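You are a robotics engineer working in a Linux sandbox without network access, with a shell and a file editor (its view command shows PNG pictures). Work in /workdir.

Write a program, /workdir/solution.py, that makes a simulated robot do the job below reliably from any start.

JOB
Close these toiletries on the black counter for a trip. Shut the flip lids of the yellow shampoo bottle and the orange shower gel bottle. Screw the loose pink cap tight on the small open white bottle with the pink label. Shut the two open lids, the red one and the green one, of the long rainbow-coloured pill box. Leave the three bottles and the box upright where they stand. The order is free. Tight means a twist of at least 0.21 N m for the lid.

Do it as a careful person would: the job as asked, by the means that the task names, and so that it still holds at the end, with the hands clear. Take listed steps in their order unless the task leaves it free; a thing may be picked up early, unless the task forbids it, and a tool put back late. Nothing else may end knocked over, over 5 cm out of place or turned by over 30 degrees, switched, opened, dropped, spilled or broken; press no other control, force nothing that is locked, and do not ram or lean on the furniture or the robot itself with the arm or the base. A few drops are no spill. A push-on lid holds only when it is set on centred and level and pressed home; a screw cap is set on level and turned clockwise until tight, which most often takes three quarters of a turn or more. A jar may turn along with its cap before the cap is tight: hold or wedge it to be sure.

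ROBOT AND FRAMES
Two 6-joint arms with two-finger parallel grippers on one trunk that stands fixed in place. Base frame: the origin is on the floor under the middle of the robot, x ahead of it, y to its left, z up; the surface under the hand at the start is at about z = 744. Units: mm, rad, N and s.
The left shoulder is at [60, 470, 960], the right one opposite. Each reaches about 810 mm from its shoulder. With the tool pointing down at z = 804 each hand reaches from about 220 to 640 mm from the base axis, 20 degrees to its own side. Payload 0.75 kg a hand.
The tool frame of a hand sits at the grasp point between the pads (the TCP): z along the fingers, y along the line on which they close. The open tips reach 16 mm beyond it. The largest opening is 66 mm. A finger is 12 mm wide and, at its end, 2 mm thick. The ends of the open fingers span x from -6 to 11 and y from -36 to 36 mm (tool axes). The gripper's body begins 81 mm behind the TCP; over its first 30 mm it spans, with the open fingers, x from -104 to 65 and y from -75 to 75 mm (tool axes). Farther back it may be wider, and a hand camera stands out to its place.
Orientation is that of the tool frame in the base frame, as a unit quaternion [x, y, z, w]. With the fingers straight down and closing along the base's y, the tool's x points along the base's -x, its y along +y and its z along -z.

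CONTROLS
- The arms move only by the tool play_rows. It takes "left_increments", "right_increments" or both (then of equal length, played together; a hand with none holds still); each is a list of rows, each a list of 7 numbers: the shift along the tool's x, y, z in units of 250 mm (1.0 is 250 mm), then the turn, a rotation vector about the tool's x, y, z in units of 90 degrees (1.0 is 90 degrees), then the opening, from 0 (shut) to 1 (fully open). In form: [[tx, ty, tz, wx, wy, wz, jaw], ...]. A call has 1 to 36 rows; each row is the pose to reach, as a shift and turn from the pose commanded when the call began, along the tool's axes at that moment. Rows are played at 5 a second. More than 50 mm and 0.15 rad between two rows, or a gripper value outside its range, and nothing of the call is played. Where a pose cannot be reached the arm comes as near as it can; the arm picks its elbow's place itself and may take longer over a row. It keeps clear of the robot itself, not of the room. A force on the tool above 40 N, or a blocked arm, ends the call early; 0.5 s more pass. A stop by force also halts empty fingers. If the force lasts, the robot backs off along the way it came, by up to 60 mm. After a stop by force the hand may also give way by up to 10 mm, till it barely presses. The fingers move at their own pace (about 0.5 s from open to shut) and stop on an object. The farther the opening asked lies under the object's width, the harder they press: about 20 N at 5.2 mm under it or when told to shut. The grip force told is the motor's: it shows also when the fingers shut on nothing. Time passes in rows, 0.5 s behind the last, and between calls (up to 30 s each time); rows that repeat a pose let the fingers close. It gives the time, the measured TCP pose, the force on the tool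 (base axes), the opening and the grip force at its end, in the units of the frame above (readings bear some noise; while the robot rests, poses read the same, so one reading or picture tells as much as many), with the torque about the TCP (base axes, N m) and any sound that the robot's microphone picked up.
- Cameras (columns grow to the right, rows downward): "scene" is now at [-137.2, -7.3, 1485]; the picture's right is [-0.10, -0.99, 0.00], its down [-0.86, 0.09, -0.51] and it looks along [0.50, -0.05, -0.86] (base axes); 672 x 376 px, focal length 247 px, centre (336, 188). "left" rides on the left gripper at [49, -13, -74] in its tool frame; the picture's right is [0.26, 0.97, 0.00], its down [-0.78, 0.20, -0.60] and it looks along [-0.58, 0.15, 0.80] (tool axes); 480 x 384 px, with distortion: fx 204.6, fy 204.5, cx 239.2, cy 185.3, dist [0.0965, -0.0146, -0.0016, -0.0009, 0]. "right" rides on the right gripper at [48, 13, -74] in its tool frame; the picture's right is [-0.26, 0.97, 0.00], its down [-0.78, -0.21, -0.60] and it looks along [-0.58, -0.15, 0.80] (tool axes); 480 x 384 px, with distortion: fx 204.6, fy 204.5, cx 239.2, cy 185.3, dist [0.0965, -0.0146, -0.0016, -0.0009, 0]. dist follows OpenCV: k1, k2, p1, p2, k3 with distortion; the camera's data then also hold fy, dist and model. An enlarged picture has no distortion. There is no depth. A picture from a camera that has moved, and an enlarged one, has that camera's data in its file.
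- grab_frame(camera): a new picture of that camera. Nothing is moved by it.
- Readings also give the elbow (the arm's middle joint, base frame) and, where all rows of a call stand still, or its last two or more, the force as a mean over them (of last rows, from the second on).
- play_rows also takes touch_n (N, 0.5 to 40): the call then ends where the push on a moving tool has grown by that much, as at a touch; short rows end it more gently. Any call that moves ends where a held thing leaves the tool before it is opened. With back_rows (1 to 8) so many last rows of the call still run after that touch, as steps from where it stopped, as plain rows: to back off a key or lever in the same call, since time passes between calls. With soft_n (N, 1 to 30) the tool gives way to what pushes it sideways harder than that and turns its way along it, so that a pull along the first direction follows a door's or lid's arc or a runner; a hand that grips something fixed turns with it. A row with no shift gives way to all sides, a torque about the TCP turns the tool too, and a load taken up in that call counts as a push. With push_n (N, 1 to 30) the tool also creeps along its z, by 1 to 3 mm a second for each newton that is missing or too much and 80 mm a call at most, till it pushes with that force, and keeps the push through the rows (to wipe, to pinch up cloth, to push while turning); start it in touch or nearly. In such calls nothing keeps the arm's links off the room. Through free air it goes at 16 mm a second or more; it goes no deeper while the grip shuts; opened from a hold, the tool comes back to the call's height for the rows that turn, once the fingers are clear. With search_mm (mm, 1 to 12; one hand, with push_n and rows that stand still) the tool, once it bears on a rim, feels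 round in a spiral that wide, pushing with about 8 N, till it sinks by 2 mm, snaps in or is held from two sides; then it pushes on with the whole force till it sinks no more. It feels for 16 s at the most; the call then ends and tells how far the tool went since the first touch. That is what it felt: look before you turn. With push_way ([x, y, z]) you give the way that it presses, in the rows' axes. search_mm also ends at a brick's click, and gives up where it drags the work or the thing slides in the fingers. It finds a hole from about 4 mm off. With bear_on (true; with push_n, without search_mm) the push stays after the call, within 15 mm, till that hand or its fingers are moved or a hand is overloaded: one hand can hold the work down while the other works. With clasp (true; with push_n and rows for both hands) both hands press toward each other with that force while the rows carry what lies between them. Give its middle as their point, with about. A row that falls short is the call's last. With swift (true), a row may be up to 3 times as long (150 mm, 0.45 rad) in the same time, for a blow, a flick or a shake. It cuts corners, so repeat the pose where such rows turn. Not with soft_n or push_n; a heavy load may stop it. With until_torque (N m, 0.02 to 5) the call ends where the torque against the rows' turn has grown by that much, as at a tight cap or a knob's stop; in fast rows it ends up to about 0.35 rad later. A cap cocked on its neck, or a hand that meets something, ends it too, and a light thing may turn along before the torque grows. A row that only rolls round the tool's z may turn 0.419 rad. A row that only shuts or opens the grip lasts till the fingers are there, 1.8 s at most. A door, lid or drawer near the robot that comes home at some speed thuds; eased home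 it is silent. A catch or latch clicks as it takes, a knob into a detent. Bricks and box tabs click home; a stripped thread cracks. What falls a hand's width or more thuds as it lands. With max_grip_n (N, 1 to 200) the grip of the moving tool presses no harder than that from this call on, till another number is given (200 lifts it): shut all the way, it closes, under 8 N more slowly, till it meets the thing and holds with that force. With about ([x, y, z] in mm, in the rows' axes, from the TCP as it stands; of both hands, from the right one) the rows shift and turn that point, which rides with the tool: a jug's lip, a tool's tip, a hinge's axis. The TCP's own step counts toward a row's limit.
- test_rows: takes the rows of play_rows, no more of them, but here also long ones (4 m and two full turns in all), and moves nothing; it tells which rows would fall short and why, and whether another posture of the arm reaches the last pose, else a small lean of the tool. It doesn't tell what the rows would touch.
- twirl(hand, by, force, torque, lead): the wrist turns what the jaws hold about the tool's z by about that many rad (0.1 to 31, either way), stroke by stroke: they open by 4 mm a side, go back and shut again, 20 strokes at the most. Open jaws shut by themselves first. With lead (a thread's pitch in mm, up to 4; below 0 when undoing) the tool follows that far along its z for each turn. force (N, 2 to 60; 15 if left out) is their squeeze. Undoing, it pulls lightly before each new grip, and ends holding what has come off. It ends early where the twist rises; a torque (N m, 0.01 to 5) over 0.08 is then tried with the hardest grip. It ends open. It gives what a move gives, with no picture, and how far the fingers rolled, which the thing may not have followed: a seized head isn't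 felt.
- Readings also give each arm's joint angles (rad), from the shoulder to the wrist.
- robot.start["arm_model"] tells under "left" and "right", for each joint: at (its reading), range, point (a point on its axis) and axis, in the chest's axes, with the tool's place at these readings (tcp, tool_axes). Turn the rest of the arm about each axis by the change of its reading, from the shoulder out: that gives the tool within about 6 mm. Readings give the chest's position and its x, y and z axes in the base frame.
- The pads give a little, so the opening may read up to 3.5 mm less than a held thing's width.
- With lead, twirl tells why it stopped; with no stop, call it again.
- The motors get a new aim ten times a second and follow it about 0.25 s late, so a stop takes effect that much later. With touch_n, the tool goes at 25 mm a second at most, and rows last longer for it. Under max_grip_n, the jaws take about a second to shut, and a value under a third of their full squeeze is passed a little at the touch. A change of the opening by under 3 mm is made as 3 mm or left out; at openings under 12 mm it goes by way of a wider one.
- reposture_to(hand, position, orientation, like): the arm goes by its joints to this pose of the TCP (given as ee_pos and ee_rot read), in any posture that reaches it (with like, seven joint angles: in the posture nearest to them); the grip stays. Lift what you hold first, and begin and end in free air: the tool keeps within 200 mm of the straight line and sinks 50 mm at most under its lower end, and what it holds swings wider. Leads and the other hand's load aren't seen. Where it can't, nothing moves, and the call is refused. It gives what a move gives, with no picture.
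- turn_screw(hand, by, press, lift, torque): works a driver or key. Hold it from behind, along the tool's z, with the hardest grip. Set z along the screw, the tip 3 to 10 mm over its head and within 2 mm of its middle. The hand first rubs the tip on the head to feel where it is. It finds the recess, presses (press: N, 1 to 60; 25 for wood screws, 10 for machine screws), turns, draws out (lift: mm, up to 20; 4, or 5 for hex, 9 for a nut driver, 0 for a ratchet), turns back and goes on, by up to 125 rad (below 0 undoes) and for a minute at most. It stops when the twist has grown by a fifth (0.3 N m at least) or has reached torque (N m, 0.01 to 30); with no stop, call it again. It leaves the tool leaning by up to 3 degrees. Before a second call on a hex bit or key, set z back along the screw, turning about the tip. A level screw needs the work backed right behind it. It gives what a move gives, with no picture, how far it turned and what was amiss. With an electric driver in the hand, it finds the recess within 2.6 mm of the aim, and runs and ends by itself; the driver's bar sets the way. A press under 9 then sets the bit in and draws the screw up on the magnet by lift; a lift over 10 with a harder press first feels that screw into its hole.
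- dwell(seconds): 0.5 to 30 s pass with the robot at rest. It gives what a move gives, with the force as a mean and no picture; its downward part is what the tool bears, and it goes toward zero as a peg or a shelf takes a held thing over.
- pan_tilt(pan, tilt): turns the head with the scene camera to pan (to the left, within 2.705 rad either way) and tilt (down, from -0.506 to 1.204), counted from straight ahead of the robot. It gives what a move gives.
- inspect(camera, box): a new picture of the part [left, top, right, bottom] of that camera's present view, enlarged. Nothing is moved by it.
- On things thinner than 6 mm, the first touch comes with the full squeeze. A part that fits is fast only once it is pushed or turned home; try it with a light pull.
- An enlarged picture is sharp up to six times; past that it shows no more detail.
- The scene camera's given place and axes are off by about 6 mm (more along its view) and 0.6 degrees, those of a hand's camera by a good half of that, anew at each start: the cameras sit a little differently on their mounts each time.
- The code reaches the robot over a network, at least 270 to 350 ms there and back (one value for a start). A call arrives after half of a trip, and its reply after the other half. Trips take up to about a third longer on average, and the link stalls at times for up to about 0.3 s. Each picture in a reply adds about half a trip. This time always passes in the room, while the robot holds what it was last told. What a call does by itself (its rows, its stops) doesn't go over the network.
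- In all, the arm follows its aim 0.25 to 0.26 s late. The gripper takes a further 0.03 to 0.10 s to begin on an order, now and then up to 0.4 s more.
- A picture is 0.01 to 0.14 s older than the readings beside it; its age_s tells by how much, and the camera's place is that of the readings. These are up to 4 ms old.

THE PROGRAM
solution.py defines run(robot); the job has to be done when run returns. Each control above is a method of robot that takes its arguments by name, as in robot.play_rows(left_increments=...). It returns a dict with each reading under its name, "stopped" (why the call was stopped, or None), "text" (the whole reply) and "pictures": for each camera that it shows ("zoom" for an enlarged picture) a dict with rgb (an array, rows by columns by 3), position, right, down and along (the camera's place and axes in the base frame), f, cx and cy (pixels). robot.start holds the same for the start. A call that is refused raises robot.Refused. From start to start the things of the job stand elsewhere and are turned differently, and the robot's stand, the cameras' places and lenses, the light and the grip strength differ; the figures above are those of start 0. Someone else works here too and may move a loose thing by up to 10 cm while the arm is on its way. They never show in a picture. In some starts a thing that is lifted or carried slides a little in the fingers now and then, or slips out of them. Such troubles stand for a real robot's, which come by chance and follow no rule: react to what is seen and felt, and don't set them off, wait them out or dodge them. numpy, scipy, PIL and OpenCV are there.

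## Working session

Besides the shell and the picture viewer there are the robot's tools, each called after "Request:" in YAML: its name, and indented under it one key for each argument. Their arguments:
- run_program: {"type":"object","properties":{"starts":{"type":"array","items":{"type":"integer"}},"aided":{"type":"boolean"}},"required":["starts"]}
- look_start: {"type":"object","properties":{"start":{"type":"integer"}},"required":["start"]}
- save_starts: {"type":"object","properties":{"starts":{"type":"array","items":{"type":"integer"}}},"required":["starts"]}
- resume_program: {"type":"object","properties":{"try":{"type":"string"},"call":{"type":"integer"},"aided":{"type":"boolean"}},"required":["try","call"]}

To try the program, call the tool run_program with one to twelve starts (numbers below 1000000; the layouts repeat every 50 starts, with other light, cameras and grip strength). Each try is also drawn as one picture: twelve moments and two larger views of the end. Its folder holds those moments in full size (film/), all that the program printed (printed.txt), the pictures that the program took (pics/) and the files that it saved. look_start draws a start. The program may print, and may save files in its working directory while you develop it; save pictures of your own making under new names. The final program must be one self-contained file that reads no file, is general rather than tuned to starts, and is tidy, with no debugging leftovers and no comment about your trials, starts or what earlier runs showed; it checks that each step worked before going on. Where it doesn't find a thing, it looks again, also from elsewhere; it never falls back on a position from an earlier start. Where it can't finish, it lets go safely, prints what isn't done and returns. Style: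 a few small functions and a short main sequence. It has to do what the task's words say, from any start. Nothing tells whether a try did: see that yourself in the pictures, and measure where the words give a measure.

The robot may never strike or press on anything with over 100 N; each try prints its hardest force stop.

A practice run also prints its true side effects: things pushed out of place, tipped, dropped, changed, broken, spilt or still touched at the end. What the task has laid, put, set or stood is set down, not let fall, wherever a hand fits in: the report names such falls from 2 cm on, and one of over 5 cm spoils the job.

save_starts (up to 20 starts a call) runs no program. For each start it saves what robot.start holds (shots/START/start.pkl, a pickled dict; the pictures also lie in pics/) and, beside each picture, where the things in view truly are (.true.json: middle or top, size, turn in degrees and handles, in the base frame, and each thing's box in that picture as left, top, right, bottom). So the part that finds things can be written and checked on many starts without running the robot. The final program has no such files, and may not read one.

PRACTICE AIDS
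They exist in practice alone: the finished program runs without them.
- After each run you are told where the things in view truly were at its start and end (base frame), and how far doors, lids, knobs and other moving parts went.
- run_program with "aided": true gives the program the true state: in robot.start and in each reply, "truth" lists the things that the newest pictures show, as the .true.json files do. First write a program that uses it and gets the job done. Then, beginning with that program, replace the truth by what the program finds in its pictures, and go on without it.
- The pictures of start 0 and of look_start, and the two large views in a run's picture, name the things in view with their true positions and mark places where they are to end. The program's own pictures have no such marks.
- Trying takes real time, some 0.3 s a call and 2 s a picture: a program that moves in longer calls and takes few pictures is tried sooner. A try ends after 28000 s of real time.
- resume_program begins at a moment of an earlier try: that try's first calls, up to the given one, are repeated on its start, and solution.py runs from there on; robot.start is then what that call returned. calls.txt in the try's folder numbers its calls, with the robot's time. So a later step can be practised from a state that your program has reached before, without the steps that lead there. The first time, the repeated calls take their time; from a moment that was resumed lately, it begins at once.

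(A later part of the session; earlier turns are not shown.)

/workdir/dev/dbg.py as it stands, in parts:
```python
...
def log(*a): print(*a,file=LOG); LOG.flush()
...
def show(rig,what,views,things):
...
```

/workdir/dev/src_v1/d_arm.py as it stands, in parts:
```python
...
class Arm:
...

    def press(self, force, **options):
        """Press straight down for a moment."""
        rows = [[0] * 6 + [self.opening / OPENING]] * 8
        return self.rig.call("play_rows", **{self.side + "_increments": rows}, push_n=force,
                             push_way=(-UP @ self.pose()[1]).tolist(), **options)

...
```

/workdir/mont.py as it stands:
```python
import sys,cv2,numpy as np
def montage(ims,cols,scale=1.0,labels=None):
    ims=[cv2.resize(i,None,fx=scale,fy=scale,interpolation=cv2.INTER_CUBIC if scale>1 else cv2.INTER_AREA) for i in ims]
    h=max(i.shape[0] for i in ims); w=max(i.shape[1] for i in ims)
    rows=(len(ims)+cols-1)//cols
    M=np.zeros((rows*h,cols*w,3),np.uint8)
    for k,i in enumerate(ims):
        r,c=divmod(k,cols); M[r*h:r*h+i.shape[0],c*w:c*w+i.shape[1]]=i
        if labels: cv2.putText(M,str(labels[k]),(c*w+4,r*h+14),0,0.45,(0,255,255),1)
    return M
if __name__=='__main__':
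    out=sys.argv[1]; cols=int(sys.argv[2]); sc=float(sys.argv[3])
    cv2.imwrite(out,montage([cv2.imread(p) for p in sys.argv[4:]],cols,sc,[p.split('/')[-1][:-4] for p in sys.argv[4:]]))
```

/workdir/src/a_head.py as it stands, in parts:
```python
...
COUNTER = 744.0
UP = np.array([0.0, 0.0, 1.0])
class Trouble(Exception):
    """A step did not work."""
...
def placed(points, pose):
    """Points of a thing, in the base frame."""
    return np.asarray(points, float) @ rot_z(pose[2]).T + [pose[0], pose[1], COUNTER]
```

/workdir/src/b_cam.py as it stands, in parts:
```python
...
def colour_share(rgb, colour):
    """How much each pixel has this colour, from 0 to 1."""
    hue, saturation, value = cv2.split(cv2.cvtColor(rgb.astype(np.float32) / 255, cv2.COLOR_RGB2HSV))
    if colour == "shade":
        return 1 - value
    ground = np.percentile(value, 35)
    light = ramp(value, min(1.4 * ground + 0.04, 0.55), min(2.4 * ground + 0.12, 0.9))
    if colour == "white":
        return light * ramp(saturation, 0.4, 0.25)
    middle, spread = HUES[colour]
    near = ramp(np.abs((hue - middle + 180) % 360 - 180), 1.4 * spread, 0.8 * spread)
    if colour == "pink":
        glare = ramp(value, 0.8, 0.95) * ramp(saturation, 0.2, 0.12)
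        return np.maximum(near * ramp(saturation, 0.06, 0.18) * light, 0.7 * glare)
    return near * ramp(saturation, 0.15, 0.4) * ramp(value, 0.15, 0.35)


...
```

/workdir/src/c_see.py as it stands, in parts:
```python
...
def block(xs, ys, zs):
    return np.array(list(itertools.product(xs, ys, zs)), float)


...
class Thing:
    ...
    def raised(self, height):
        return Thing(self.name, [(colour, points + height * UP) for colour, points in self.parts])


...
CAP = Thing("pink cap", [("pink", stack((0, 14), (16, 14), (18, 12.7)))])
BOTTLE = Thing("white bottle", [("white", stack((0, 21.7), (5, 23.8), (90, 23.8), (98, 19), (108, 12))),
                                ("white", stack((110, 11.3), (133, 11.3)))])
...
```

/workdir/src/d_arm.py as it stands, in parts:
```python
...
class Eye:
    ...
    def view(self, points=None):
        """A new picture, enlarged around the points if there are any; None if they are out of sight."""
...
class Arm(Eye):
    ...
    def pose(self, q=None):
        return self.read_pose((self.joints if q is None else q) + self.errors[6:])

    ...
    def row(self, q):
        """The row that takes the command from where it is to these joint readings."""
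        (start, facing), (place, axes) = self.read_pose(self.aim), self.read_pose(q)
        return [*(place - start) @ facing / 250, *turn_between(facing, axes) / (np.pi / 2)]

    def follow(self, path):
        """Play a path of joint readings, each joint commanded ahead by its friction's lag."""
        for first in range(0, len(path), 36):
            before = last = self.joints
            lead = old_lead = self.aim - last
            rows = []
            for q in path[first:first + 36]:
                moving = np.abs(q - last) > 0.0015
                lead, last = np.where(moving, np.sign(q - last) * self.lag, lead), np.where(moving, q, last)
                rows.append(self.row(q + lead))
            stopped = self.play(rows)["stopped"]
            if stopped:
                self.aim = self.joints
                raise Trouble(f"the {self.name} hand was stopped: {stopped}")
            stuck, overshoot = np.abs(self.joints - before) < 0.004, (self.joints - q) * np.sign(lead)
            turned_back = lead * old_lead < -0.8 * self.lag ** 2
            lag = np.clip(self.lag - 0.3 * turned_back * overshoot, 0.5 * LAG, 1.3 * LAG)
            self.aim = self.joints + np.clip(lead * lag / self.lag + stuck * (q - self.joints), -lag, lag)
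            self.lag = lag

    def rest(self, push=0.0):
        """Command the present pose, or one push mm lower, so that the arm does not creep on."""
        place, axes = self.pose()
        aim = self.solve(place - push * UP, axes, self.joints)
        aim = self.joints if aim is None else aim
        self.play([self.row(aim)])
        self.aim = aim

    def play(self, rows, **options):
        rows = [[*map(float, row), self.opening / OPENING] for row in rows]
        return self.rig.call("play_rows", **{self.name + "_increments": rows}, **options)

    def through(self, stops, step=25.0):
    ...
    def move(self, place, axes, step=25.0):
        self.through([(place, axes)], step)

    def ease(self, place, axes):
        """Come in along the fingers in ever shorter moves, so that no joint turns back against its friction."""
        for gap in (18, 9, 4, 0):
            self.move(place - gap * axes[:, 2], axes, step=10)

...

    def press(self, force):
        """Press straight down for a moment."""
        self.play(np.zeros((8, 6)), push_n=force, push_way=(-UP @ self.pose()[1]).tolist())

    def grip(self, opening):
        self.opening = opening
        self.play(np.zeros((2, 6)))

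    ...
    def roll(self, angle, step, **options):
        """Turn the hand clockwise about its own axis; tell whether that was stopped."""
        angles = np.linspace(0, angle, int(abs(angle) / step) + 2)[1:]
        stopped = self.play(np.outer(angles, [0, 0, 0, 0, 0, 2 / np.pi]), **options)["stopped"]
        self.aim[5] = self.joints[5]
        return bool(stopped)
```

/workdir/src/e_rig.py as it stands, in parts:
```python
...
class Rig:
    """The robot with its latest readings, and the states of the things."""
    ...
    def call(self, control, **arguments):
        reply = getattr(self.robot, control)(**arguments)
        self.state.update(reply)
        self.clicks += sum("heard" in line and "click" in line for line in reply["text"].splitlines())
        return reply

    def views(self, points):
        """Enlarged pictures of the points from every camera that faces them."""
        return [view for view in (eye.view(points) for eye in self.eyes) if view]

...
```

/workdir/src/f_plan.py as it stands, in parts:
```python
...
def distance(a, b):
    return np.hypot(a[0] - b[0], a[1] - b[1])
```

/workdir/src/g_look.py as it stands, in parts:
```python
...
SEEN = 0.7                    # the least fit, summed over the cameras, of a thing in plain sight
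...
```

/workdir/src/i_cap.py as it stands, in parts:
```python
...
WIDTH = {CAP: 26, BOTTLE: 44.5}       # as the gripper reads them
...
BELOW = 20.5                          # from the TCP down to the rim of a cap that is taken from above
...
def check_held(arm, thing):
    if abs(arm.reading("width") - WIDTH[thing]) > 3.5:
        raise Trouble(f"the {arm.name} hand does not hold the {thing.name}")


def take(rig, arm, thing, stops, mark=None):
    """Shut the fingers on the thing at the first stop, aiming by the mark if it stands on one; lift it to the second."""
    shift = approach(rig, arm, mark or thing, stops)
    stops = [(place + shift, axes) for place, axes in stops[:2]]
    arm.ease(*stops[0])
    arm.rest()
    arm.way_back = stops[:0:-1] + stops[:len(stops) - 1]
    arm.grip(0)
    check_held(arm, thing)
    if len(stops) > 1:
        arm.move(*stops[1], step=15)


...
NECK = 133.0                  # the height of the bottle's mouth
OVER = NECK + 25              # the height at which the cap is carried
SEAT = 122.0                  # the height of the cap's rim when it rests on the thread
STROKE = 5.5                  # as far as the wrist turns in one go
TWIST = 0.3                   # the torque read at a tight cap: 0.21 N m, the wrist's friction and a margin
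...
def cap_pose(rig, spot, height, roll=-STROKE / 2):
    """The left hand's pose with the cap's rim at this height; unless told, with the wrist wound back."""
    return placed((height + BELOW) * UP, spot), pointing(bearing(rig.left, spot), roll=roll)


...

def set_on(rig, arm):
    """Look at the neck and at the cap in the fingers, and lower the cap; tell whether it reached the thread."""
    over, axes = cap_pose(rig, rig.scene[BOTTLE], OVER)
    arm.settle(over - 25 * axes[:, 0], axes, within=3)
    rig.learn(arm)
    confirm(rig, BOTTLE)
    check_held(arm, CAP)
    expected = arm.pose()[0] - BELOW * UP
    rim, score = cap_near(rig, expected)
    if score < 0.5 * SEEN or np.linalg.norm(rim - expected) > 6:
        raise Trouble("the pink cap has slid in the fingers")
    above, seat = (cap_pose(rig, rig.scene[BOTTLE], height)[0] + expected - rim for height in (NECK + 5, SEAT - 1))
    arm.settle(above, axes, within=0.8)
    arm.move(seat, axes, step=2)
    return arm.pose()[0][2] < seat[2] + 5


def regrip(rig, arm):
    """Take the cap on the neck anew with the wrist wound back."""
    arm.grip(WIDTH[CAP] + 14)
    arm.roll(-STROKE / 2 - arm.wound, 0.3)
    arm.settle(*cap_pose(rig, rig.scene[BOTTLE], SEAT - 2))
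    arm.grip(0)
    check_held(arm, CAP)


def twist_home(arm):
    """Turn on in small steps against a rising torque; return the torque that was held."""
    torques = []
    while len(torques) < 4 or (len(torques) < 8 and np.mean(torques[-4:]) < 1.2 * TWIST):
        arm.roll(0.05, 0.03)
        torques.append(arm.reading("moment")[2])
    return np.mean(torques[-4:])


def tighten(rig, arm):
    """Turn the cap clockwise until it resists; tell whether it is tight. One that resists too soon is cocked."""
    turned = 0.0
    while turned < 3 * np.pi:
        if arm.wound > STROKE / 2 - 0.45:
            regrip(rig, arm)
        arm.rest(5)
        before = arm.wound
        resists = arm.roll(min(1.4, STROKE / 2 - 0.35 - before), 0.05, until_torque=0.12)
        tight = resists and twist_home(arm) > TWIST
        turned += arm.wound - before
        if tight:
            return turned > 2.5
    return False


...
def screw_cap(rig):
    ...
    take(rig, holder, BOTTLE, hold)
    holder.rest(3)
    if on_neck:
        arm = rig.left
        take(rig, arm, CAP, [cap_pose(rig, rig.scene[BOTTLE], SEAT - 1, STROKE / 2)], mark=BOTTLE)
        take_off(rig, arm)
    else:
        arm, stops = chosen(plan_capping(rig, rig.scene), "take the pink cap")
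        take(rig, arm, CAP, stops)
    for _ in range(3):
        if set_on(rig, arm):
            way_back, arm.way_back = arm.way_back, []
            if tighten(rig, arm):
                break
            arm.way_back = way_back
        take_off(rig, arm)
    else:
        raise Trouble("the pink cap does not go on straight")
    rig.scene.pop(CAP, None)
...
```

Request:
run_program:
  starts: [50,53]
  aided: true

```text
start 50: the program ran to its end; ended at 421 s after 264 calls; force stops 0; side effects: nail remover was pushed out of place; nail remover is still touched; nail remover/cap is still touched; picture: runs/022_start50/film.png
truly, at the start (base frame, mm): junior shampoo bottle flip lid middle [460.0, 290.0, 958.0], turned to 50.0 degrees (shut 0.0, open 150.0); shower gel bottle flip lid middle [440.0, -170.0, 938.0], turned to 50.0 degrees (shut 0.0, open 150.0); polish remover bottle middle [408.0, -47.0, 810.0], turned 97.0 degrees; flip middle [292.0, -178.0, 789.0], turned to 80.0 degrees (shut 0.0, open 125.0); flip middle [279.0, -101.0, 789.0], turned to 80.0 degrees (shut 0.0, open 125.0); shower gel bottle middle [430.0, -170.0, 832.0], turned -90.0 degrees; flip middle [306.0, -149.0, 768.0], turned to -0.0 degrees (shut 0.0, open 125.0); flip middle [285.0, -21.0, 768.0], turned to -0.0 degrees (shut 0.0, open 125.0); lid middle [340.0, 90.0, 753.0], turned -90.0 degrees; flip middle [302.0, -124.0, 768.0], turned to -0.0 degrees (shut 0.0, open 125.0); flip middle [290.0, -47.0, 768.0], turned to -0.0 degrees (shut 0.0, open 125.0); flip middle [294.0, -72.0, 768.0], turned to -0.0 degrees (shut 0.0, open 125.0); pill box middle [297.0, -98.0, 755.0], turned 99.0 degrees; junior shampoo bottle middle [450.0, 290.0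, 841.0], turned -90.0 degrees; sponge middle [580.0, -140.0, 760.0]; scrubbing brush middle [627.0, -250.0, 786.0], turned 5.0 degrees
truly, at the end (base frame, mm): junior shampoo bottle flip lid middle [460.0, 290.0, 958.0], turned to 50.0 degrees (shut 0.0, open 150.0); shower gel bottle flip lid middle [440.0, -170.0, 938.0], turned to 50.0 degrees (shut 0.0, open 150.0); polish remover bottle middle [312.0, 178.0, 811.0], turned 100.0 degrees; lid middle [291.0, 209.0, 911.0], turned -23.0 degrees; junior shampoo bottle middle [450.0, 290.0, 841.0], turned -90.0 degrees; top vanity unit drawer middle [508.0, 265.0, 632.0], slid to 0.0 (shut 0.0, open 415.0); funnel middle [600.0, 220.0, 783.0], turned 70.0 degrees; tumbler middle [590.0, 60.0, 790.0], turned -90.0 degrees; shower gel bottle middle [430.0, -170.0, 832.0], turned -90.0 degrees; toothbrush middle [620.0, -40.0, 752.0], turned -10.0 degrees; second vanity unit drawer middle [508.0, 265.0, 508.0], slid to 0.0 (shut 0.0, open 415.0); rubber basin plug middle [685.0, 145.0, 763.0], turned -70.0 degrees; clear spare bottle middle [580.0, 450.0, 805.0], turned -82.0 degrees; soap refill bottle middle [690.0, 350.0, 830.0], turned -98.0 degrees; sponge middle [580.0, -140.0, 760.0]; blue refill cap middle [690.0, 350.0, 910.0], turned -98.0 degrees
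truly, parts that move: junior shampoo bottle flip lid turns from 0 (shut) to 150 (open) degrees: 50 at the start, 50 to 50 on the way, 50 at the end; shower gel bottle flip lid turns from 0 (shut) to 150 (open) degrees: 50 at the start, 50 to 50 on the way, 50 at the end; flip turns from 0 (shut) to 125 (open) degrees: 80 at the start, 80 to 80 on the way, 80 at the end; flip turns from 0 (shut) to 125 (open) degrees: 80 at the start, 80 to 80 on the way, 80 at the end; flip turns from 0 (shut) to 125 (open) degrees: -0 at the start, -0 to -0 on the way, -0 at the end; flip turns from 0 (shut) to 125 (open) degrees: -0 at the start, -0 to -0 on the way, -0 at the end; flip turns from 0 (shut) to 125 (open) degrees: -0 at the start, -0 to -0 on the way, -0 at the end; flip turns from 0 (shut) to 125 (open) degrees: -0 at the start, -0 to -0 on the way, -0 at the end

start 53: the program ran to its end; ended at 451 s after 286 calls; force stops 0; side effects: nail remover was pushed out of place; nail remover is still touched; nail remover/cap is still touched; picture: runs/022_start53/film.png
truly, at the start (base frame, mm): junior shampoo bottle flip lid middle [460.0, 290.0, 958.0], turned to 50.0 degrees (shut 0.0, open 150.0); shower gel bottle flip lid middle [440.0, -170.0, 938.0], turned to 50.0 degrees (shut 0.0, open 150.0); polish remover bottle middle [480.0, 189.0, 810.0], turned 130.0 degrees; flip middle [297.0, -45.0, 789.0], turned to 80.0 degrees (shut 0.0, open 125.0); flip middle [329.0, -116.0, 789.0], turned to 80.0 degrees (shut 0.0, open 125.0); shower gel bottle middle [430.0, -170.0, 832.0], turned -90.0 degrees; flip middle [290.0, -76.0, 768.0], turned to -0.0 degrees (shut 0.0, open 125.0); flip middle [301.0, -100.0, 768.0], turned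 to -0.0 degrees (shut 0.0, open 125.0); flip middle [323.0, -147.0, 768.0], turned to -0.0 degrees (shut 0.0, open 125.0); flip middle [334.0, -171.0, 768.0], turned to -0.0 degrees (shut 0.0, open 125.0); pill box middle [313.0, -123.0, 755.0], turned -65.0 degrees; flip middle [345.0, -194.0, 768.0], turned to -0.0 degrees (shut 0.0, open 125.0); lid middle [340.0, 90.0, 753.0], turned -90.0 degrees; spare pump head middle [572.0, 449.0, 895.0], slid to -0.0 (shut 0.0, open 11.0); spare pump middle [580.0, 450.0, 813.0], turned -82.0 degrees; soap pump head middle [554.0, 939.0, 755.0], slid to -0.0 (shut 0.0, open 11.0)
truly, at the end (base frame, mm): junior shampoo bottle flip lid middle [460.0, 290.0, 958.0], turned to 50.0 degrees (shut 0.0, open 150.0); shower gel bottle flip lid middle [440.0, -170.0, 938.0], turned to 50.0 degrees (shut 0.0, open 150.0); polish remover bottle middle [312.0, 171.0, 811.0], turned 129.0 degrees; lid middle [288.0, 207.0, 911.0], turned -22.0 degrees; junior shampoo bottle middle [450.0, 290.0, 841.0], turned -90.0 degrees; top vanity unit drawer middle [508.0, 265.0, 632.0], slid to 0.0 (shut 0.0, open 415.0); funnel middle [600.0, 220.0, 783.0], turned 70.0 degrees; tumbler middle [590.0, 60.0, 790.0], turned -90.0 degrees; shower gel bottle middle [430.0, -170.0, 832.0], turned -90.0 degrees; toothbrush middle [620.0, -40.0, 752.0], turned -10.0 degrees; rubber basin plug middle [685.0, 145.0, 763.0], turned -70.0 degrees; second vanity unit drawer middle [508.0, 265.0, 508.0], slid to 0.0 (shut 0.0, open 415.0); clear spare bottle middle [580.0, 450.0, 805.0], turned -82.0 degrees; sponge middle [580.0, -140.0, 760.0]; soap refill bottle middle [690.0, 350.0, 830.0], turned -98.0 degrees; blue refill cap middle [690.0, 350.0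, 910.0], turned -98.0 degrees
truly, parts that move: junior shampoo bottle flip lid turns from 0 (shut) to 150 (open) degrees: 50 at the start, 50 to 50 on the way, 50 at the end; shower gel bottle flip lid turns from 0 (shut) to 150 (open) degrees: 50 at the start, 50 to 50 on the way, 50 at the end; flip turns from 0 (shut) to 125 (open) degrees: 80 at the start, 80 to 80 on the way, 80 at the end; flip turns from 0 (shut) to 125 (open) degrees: 80 at the start, 80 to 80 on the way, 80 at the end; flip turns from 0 (shut) to 125 (open) degrees: -0 at the start, -0 to -0 on the way, -0 at the end; flip turns from 0 (shut) to 125 (open) degrees: -0 at the start, -0 to -0 on the way, -0 at the end; flip turns from 0 (shut) to 125 (open) degrees: -0 at the start, -0 to -0 on the way, -0 at the end; flip turns from 0 (shut) to 125 (open) degrees: -0 at the start, -0 to -0 on the way, -0 at the end
```

```bash
cd /workdir; for s in 50 53; do awk '/LOOK/{f=1} f' runs/022_start$s/log.txt | grep -E "LOOK|TRY|SEARCH" | cut -c1-220; echo; done; rm -f tmp/m.png; python3 mont.py tmp/m.png 2 0.7 $(ls runs/022_start50/v_*top* | head -2) $(ls runs/022_start53/v_*top* | head -2)
```

```text
LOOK mouth [311.7 175.4] 0.30 body [311.5 177. ] 0.45 cap-tcp [ 0.4 -0.9] 0.52 aim [311.3 176.3] holder [313.8 177.  817.9]
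LOOK mouth [311.  175.3] 0.28 body [310.6 176.9] 0.44 cap-tcp [ 0.3 -0.7] 0.51 aim [310.7 176. ] holder [313.7 177.  817.8]
TRY [0 0] at [0.6 0.4] then [ 0.8 -0.4 -4.6] [ 2.7 -0.9  7.4] in holder [313.8 177.4 818.6]
TRY [1 0] at [ 0.9 -0.7] then [ 2.1 -0.9  0.8] [-0.7  2.3 15.6] BLOCKED holder [314.7 177.1 818.6]
LOOK mouth [311.8 175.1] 0.29 body [311.5 176.6] 0.47 cap-tcp [ 0.4 -0.8] 0.52 aim [311.4 175.9] holder [313.8 177.4 818.6]
TRY [0 0] at [ 0.2 -0.9] then [ 2.1 -2.   0.8] [ 2.1 -3.  18.4] BLOCKED holder [314.8 177.1 819. ]
LOOK mouth [311.8 175.3] 0.29 body [311.5 176.6] 0.44 cap-tcp [ 0.3 -0.7] 0.51 aim [311.5 176. ] holder [313.9 177.4 819. ]
TRY [0 0] at [ 1.  -1.3] then [ 1.8 -2.3  0.8] [ 2.1 -5.4 18. ] BLOCKED holder [314.8 177.1 819. ]
SEARCH [ -2.3   3.5 -10.5] 13.0s stopped in row 4 (left hand): it sank and bears again, or is held from two sides; the commanded pose is now the measured one
LOOK mouth [308.6 177.6] 0.26 body [308.8 178.1] 0.50 cap-tcp [ 0.3 -0.8] 0.51 aim [308.3 178.4] holder [311.3 178.6 819. ]
TRY [0 0] at [-0.2  0.6] then [0.4 0.4 0.9] [-1.9  2.9 16.4] BLOCKED holder [311.3 178.6 819. ]
SEARCH [ -0.5   2.5 -10. ] 9.7s stopped in row 4 (left hand): it sank and bears again, or is held from two sides; the commanded pose is now the measured one
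LOOK mouth [308.5 178.5] 0.29 body [308.5 178.6] 0.49 cap-tcp [ 0.3 -0.9] 0.51 aim [308.3 179.4] holder [310.4 179.2 818.4]

LOOK mouth [308.  172.2] 0.37 body [307.2 173.7] 0.42 cap-tcp [ 1.  -0.9] 0.51 aim [307.  173.1] holder [309.2 172.1 819.4]
LOOK mouth [308.2 171.3] 0.37 body [308.1 172.6] 0.39 cap-tcp [ 1.2 -0.8] 0.51 aim [307.1 172.2] holder [309.4 172.1 819.7]
TRY [0 0] at [-0.8 -0.7] then [ 1.8 -1.6  0.7] [ 1.8 -4.1 18.5] BLOCKED holder [311.3 171.1 818.3]
LOOK mouth [308.8 170.8] 0.40 body [309.5 171.7] 0.37 cap-tcp [ 1.7 -0.9] 0.48 aim [307.1 171.8] holder [310.9 171.5 818.9]
TRY [0 0] at [ 0.9 -0.1] then [-0.2  0.3 -4.8] [ 1.1 -0.3  6.8] in holder [310.9 171.5 818.9]
TRY [0 1] at [0.2 1. ] then [ 1.4  0.7 -4.4] [ 2.1 -2.6  6.6] in holder [309.4 171.9 817.9]
TRY [0 2] at [-0.1  2.6] then [1.8 1.3 0.6] [ 5.1 -5.8 18.2] BLOCKED holder [311.  171.2 817.9]
LOOK mouth [308.9 170.8] 0.39 body [309.3 171.9] 0.39 cap-tcp [ 1.2 -0.3] 0.50 aim [307.7 171.1] holder [309.5 171.8 817.9]
TRY [0 0] at [ 0.3 -0.6] then [ 0.5 -1.4 -0.2] [ 0.4 -2.4 17.4] BLOCKED holder [311.  171.8 818.7]
SEARCH [  0.8   1.2 -11.1] 8.8s stopped in row 4 (left hand): it sank and bears again, or is held from two sides; the commanded pose is now the measured one
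LOOK mouth [308.5 171.5] 0.38 body [307.2 172.9] 0.44 cap-tcp [ 1.1 -0.3] 0.51 aim [307.3 171.8] holder [309.2 172.2 818.7]
TRY [0 0] at [0.9 0.4] then [-0.1  0.3 -5. ] [ 1.4 -0.9  6.7] in holder [309.2 172.2 818.7]
TRY [ 0 -1] at [-1.2 -0.3] then [-0.2 -1.3  0.3] [-2.2 -0.1 13.8] BLOCKED holder [309.2 172.1 818.3]
SEARCH [  0.6   0.2 -11.6] 8.7s stopped in row 4 (left hand): it sank and bears again, or is held from two sides; the commanded pose is now the measured one
LOOK mouth [310. 171.] 0.41 body [310.5 171.8] 0.36 cap-tcp [1.1 0.1] 0.50 aim [309.  170.9] holder [310.5 171.5 817.3]
```

View /workdir/tmp/m.png

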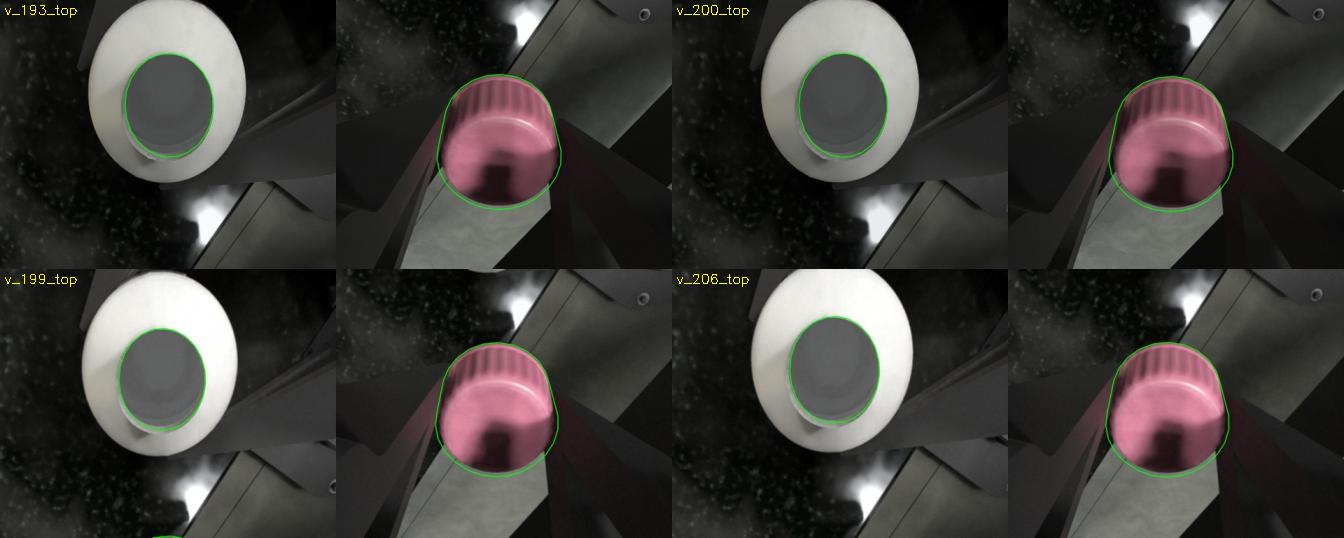

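```bash
cd /workdir && python3 - <<'EOF'
p='src/b_cam.py'; s=open(p).read()
s=s.replace('''    if colour == "shade":
        return 1 - value
''',''); open(p,'w').write(s)
p='src/d_arm.py'; s=open(p).read()
s=s.replace('''            if stopped:
                self.aim = self.joints
                raise''','''            if stopped:
                raise''')
s=s.replace('''        return self.rig.call("play_rows", **{self.name + "_increments": rows}, **options)
''','''        stopped = self.rig.call("play_rows", **{self.name + "_increments": rows}, **options)["stopped"]
        if stopped:
            self.aim = self.joints
        return stopped
''').replace('''stopped = self.play(rows)["stopped"]''','stopped = self.play(rows)').replace('''2 / np.pi]), **options)["stopped"]''','''2 / np.pi]), **options)''')
s=s.replace('''    def press(self, force):
        """Press straight down for a moment."""
        self.play(np.zeros((8, 6)), push_n=force, push_way=(-UP @ self.pose()[1]).tolist())
''','''    def press(self, force, **options):
        """Press straight down for a moment."""
        self.play(np.zeros((8, 6)), push_n=force, push_way=(-UP @ self.pose()[1]).tolist(), **options)
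''')
s=s.replace('''        self.play([self.row(aim)])
        self.aim = aim
''','''        if not self.play([self.row(aim)]):
            self.aim = aim
''')
open(p,'w').write(s)
p='src/i_cap.py'; s=open(p).read()
s=s.replace("arm.way_back = stops[:0:-1] + stops[:len(stops) - 1]","arm.way_back = stops[::-1] if len(stops) > 1 else []")
old=s[s.index('def set_on'):s.index('def twist_home')]
new='''def aim_cap(rig, arm):
    """Look at the neck from straight above, and at the cap in the fingers; return the spot for the hand."""
    over, axes = cap_pose(rig, rig.scene[BOTTLE], OVER)
    arm.move(over + axes @ [-41, 13, 0], axes)
    arm.rest()
    check_held(arm, CAP)
    rim, around = arm.pose()[0] - BELOW * UP, block((-28, 28), (-28, 28), (0, 18))
    bottle, seen = refine([arm.view(over - 55 * UP + around)], BOTTLE, rig.scene[BOTTLE])
    if seen < 0.25 * SEEN or distance(bottle, rig.scene[BOTTLE]) > 10:
        raise Trouble("the white bottle has moved in the fingers")
    cap, seen = refine([arm.view(rim + around)], CAP.raised(rim[2] - COUNTER), rim * [1, 1, 0])
    if seen < 0.35 * SEEN or distance(cap, rim) > 5:
        raise Trouble("the pink cap has slid in the fingers")
    rig.scene[BOTTLE] = bottle
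    return bottle + rim - cap


def set_on(rig, arm):
    """Lower the cap over the neck, feeling round if it bears on the mouth; tell whether it reached the thread."""
    spot = aim_cap(rig, arm)
    arm.move(*cap_pose(rig, spot, OVER))
    arm.ease(*cap_pose(rig, spot, NECK + 1))
    arm.move(*cap_pose(rig, spot, NECK - 6), step=1.5)
    if arm.pose()[0][2] - BELOW - COUNTER > NECK - 3.5:
        arm.press(4, search_mm=4)
    else:
        arm.move(*cap_pose(rig, spot, SEAT), step=1.5)
    return arm.pose()[0][2] - BELOW - COUNTER < SEAT + 5


def regrip(arm):
    """Take the cap on the neck anew with the wrist wound back."""
    arm.rest()
    arm.grip(WIDTH[CAP] + 14)
    arm.roll(-STROKE / 2 - arm.wound, 0.3)
    arm.grip(0)
    check_held(arm, CAP)


'''
s=s.replace(old,new).replace("regrip(rig, arm)","regrip(arm)").replace("def tighten(rig, arm)","def tighten(arm)").replace("tighten(rig, arm)","tighten(arm)")
s=s.replace('''        take(rig, arm, CAP, stops)
    for''','''        take(rig, arm, CAP, stops)
        arm.move(*stops[2])
    for''')
open(p,'w').write(s)
EOF
cat >> dev/dbg.py <<'EOF'
_aim_cap=aim_cap
def aim_cap(rig,arm):
    global refine
    old=refine; got=[]
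    def refine(views,thing,state):
        r=old(views,thing,state); got.append((views[0],thing,r,state)); return r
    try: return _aim_cap(rig,arm)
    finally:
        refine=old
        log('   AIM',*['%s off %s fit %.2f;'%(t.name,r[0][:2]-s[:2],r[1]) for v,t,r,s in got])
        show(rig,'aim',[g[0] for g in got],[[(k,placed(q,r[0])) for k,q in t.parts] for v,t,r,s in got])
_set_on=set_on
def set_on(rig,arm):
    n=rig.n; r=_set_on(rig,arm); log('   SETON',r,'searched' if 'search' in rig.lastkw else 'direct','rim %.1f'%(arm.pose()[0][2]-BELOW-COUNTER)); return r
_call2=Rig.call
def _dbg_call2(self,control,**kw):
    self.lastkw=' '.join(kw); return _call2(self,control,**kw)
Rig.call=_dbg_call2
EOF
cat > dev/sum.sh <<'EOF'
#!/bin/bash
# short digest of the logs of a run number
for d in /workdir/runs/$1_*; do echo "== $(basename $d) clicks $(grep -c 'heard: click' $d/log.txt) $(grep -oE 'heard: [a-z ]+' $d/log.txt | grep -v click | tr '\n' ' ') grip $(grep -oE ' w 2[56]\.[0-9] g [0-9.]+' $d/log.txt | tail -1 | cut -d' ' -f5)"; grep -E "AIM|SETON|TWIST|PRINT" $d/log.txt | grep -v "Everything" | sed -E 's/white bottle|pink cap//g; s/ +/ /g' | tr '\n' '|' | cut -c1-${2:-600}; echo; done
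EOF
chmod +x dev/sum.sh; ./mkd.sh
```

```text
(no output)
```

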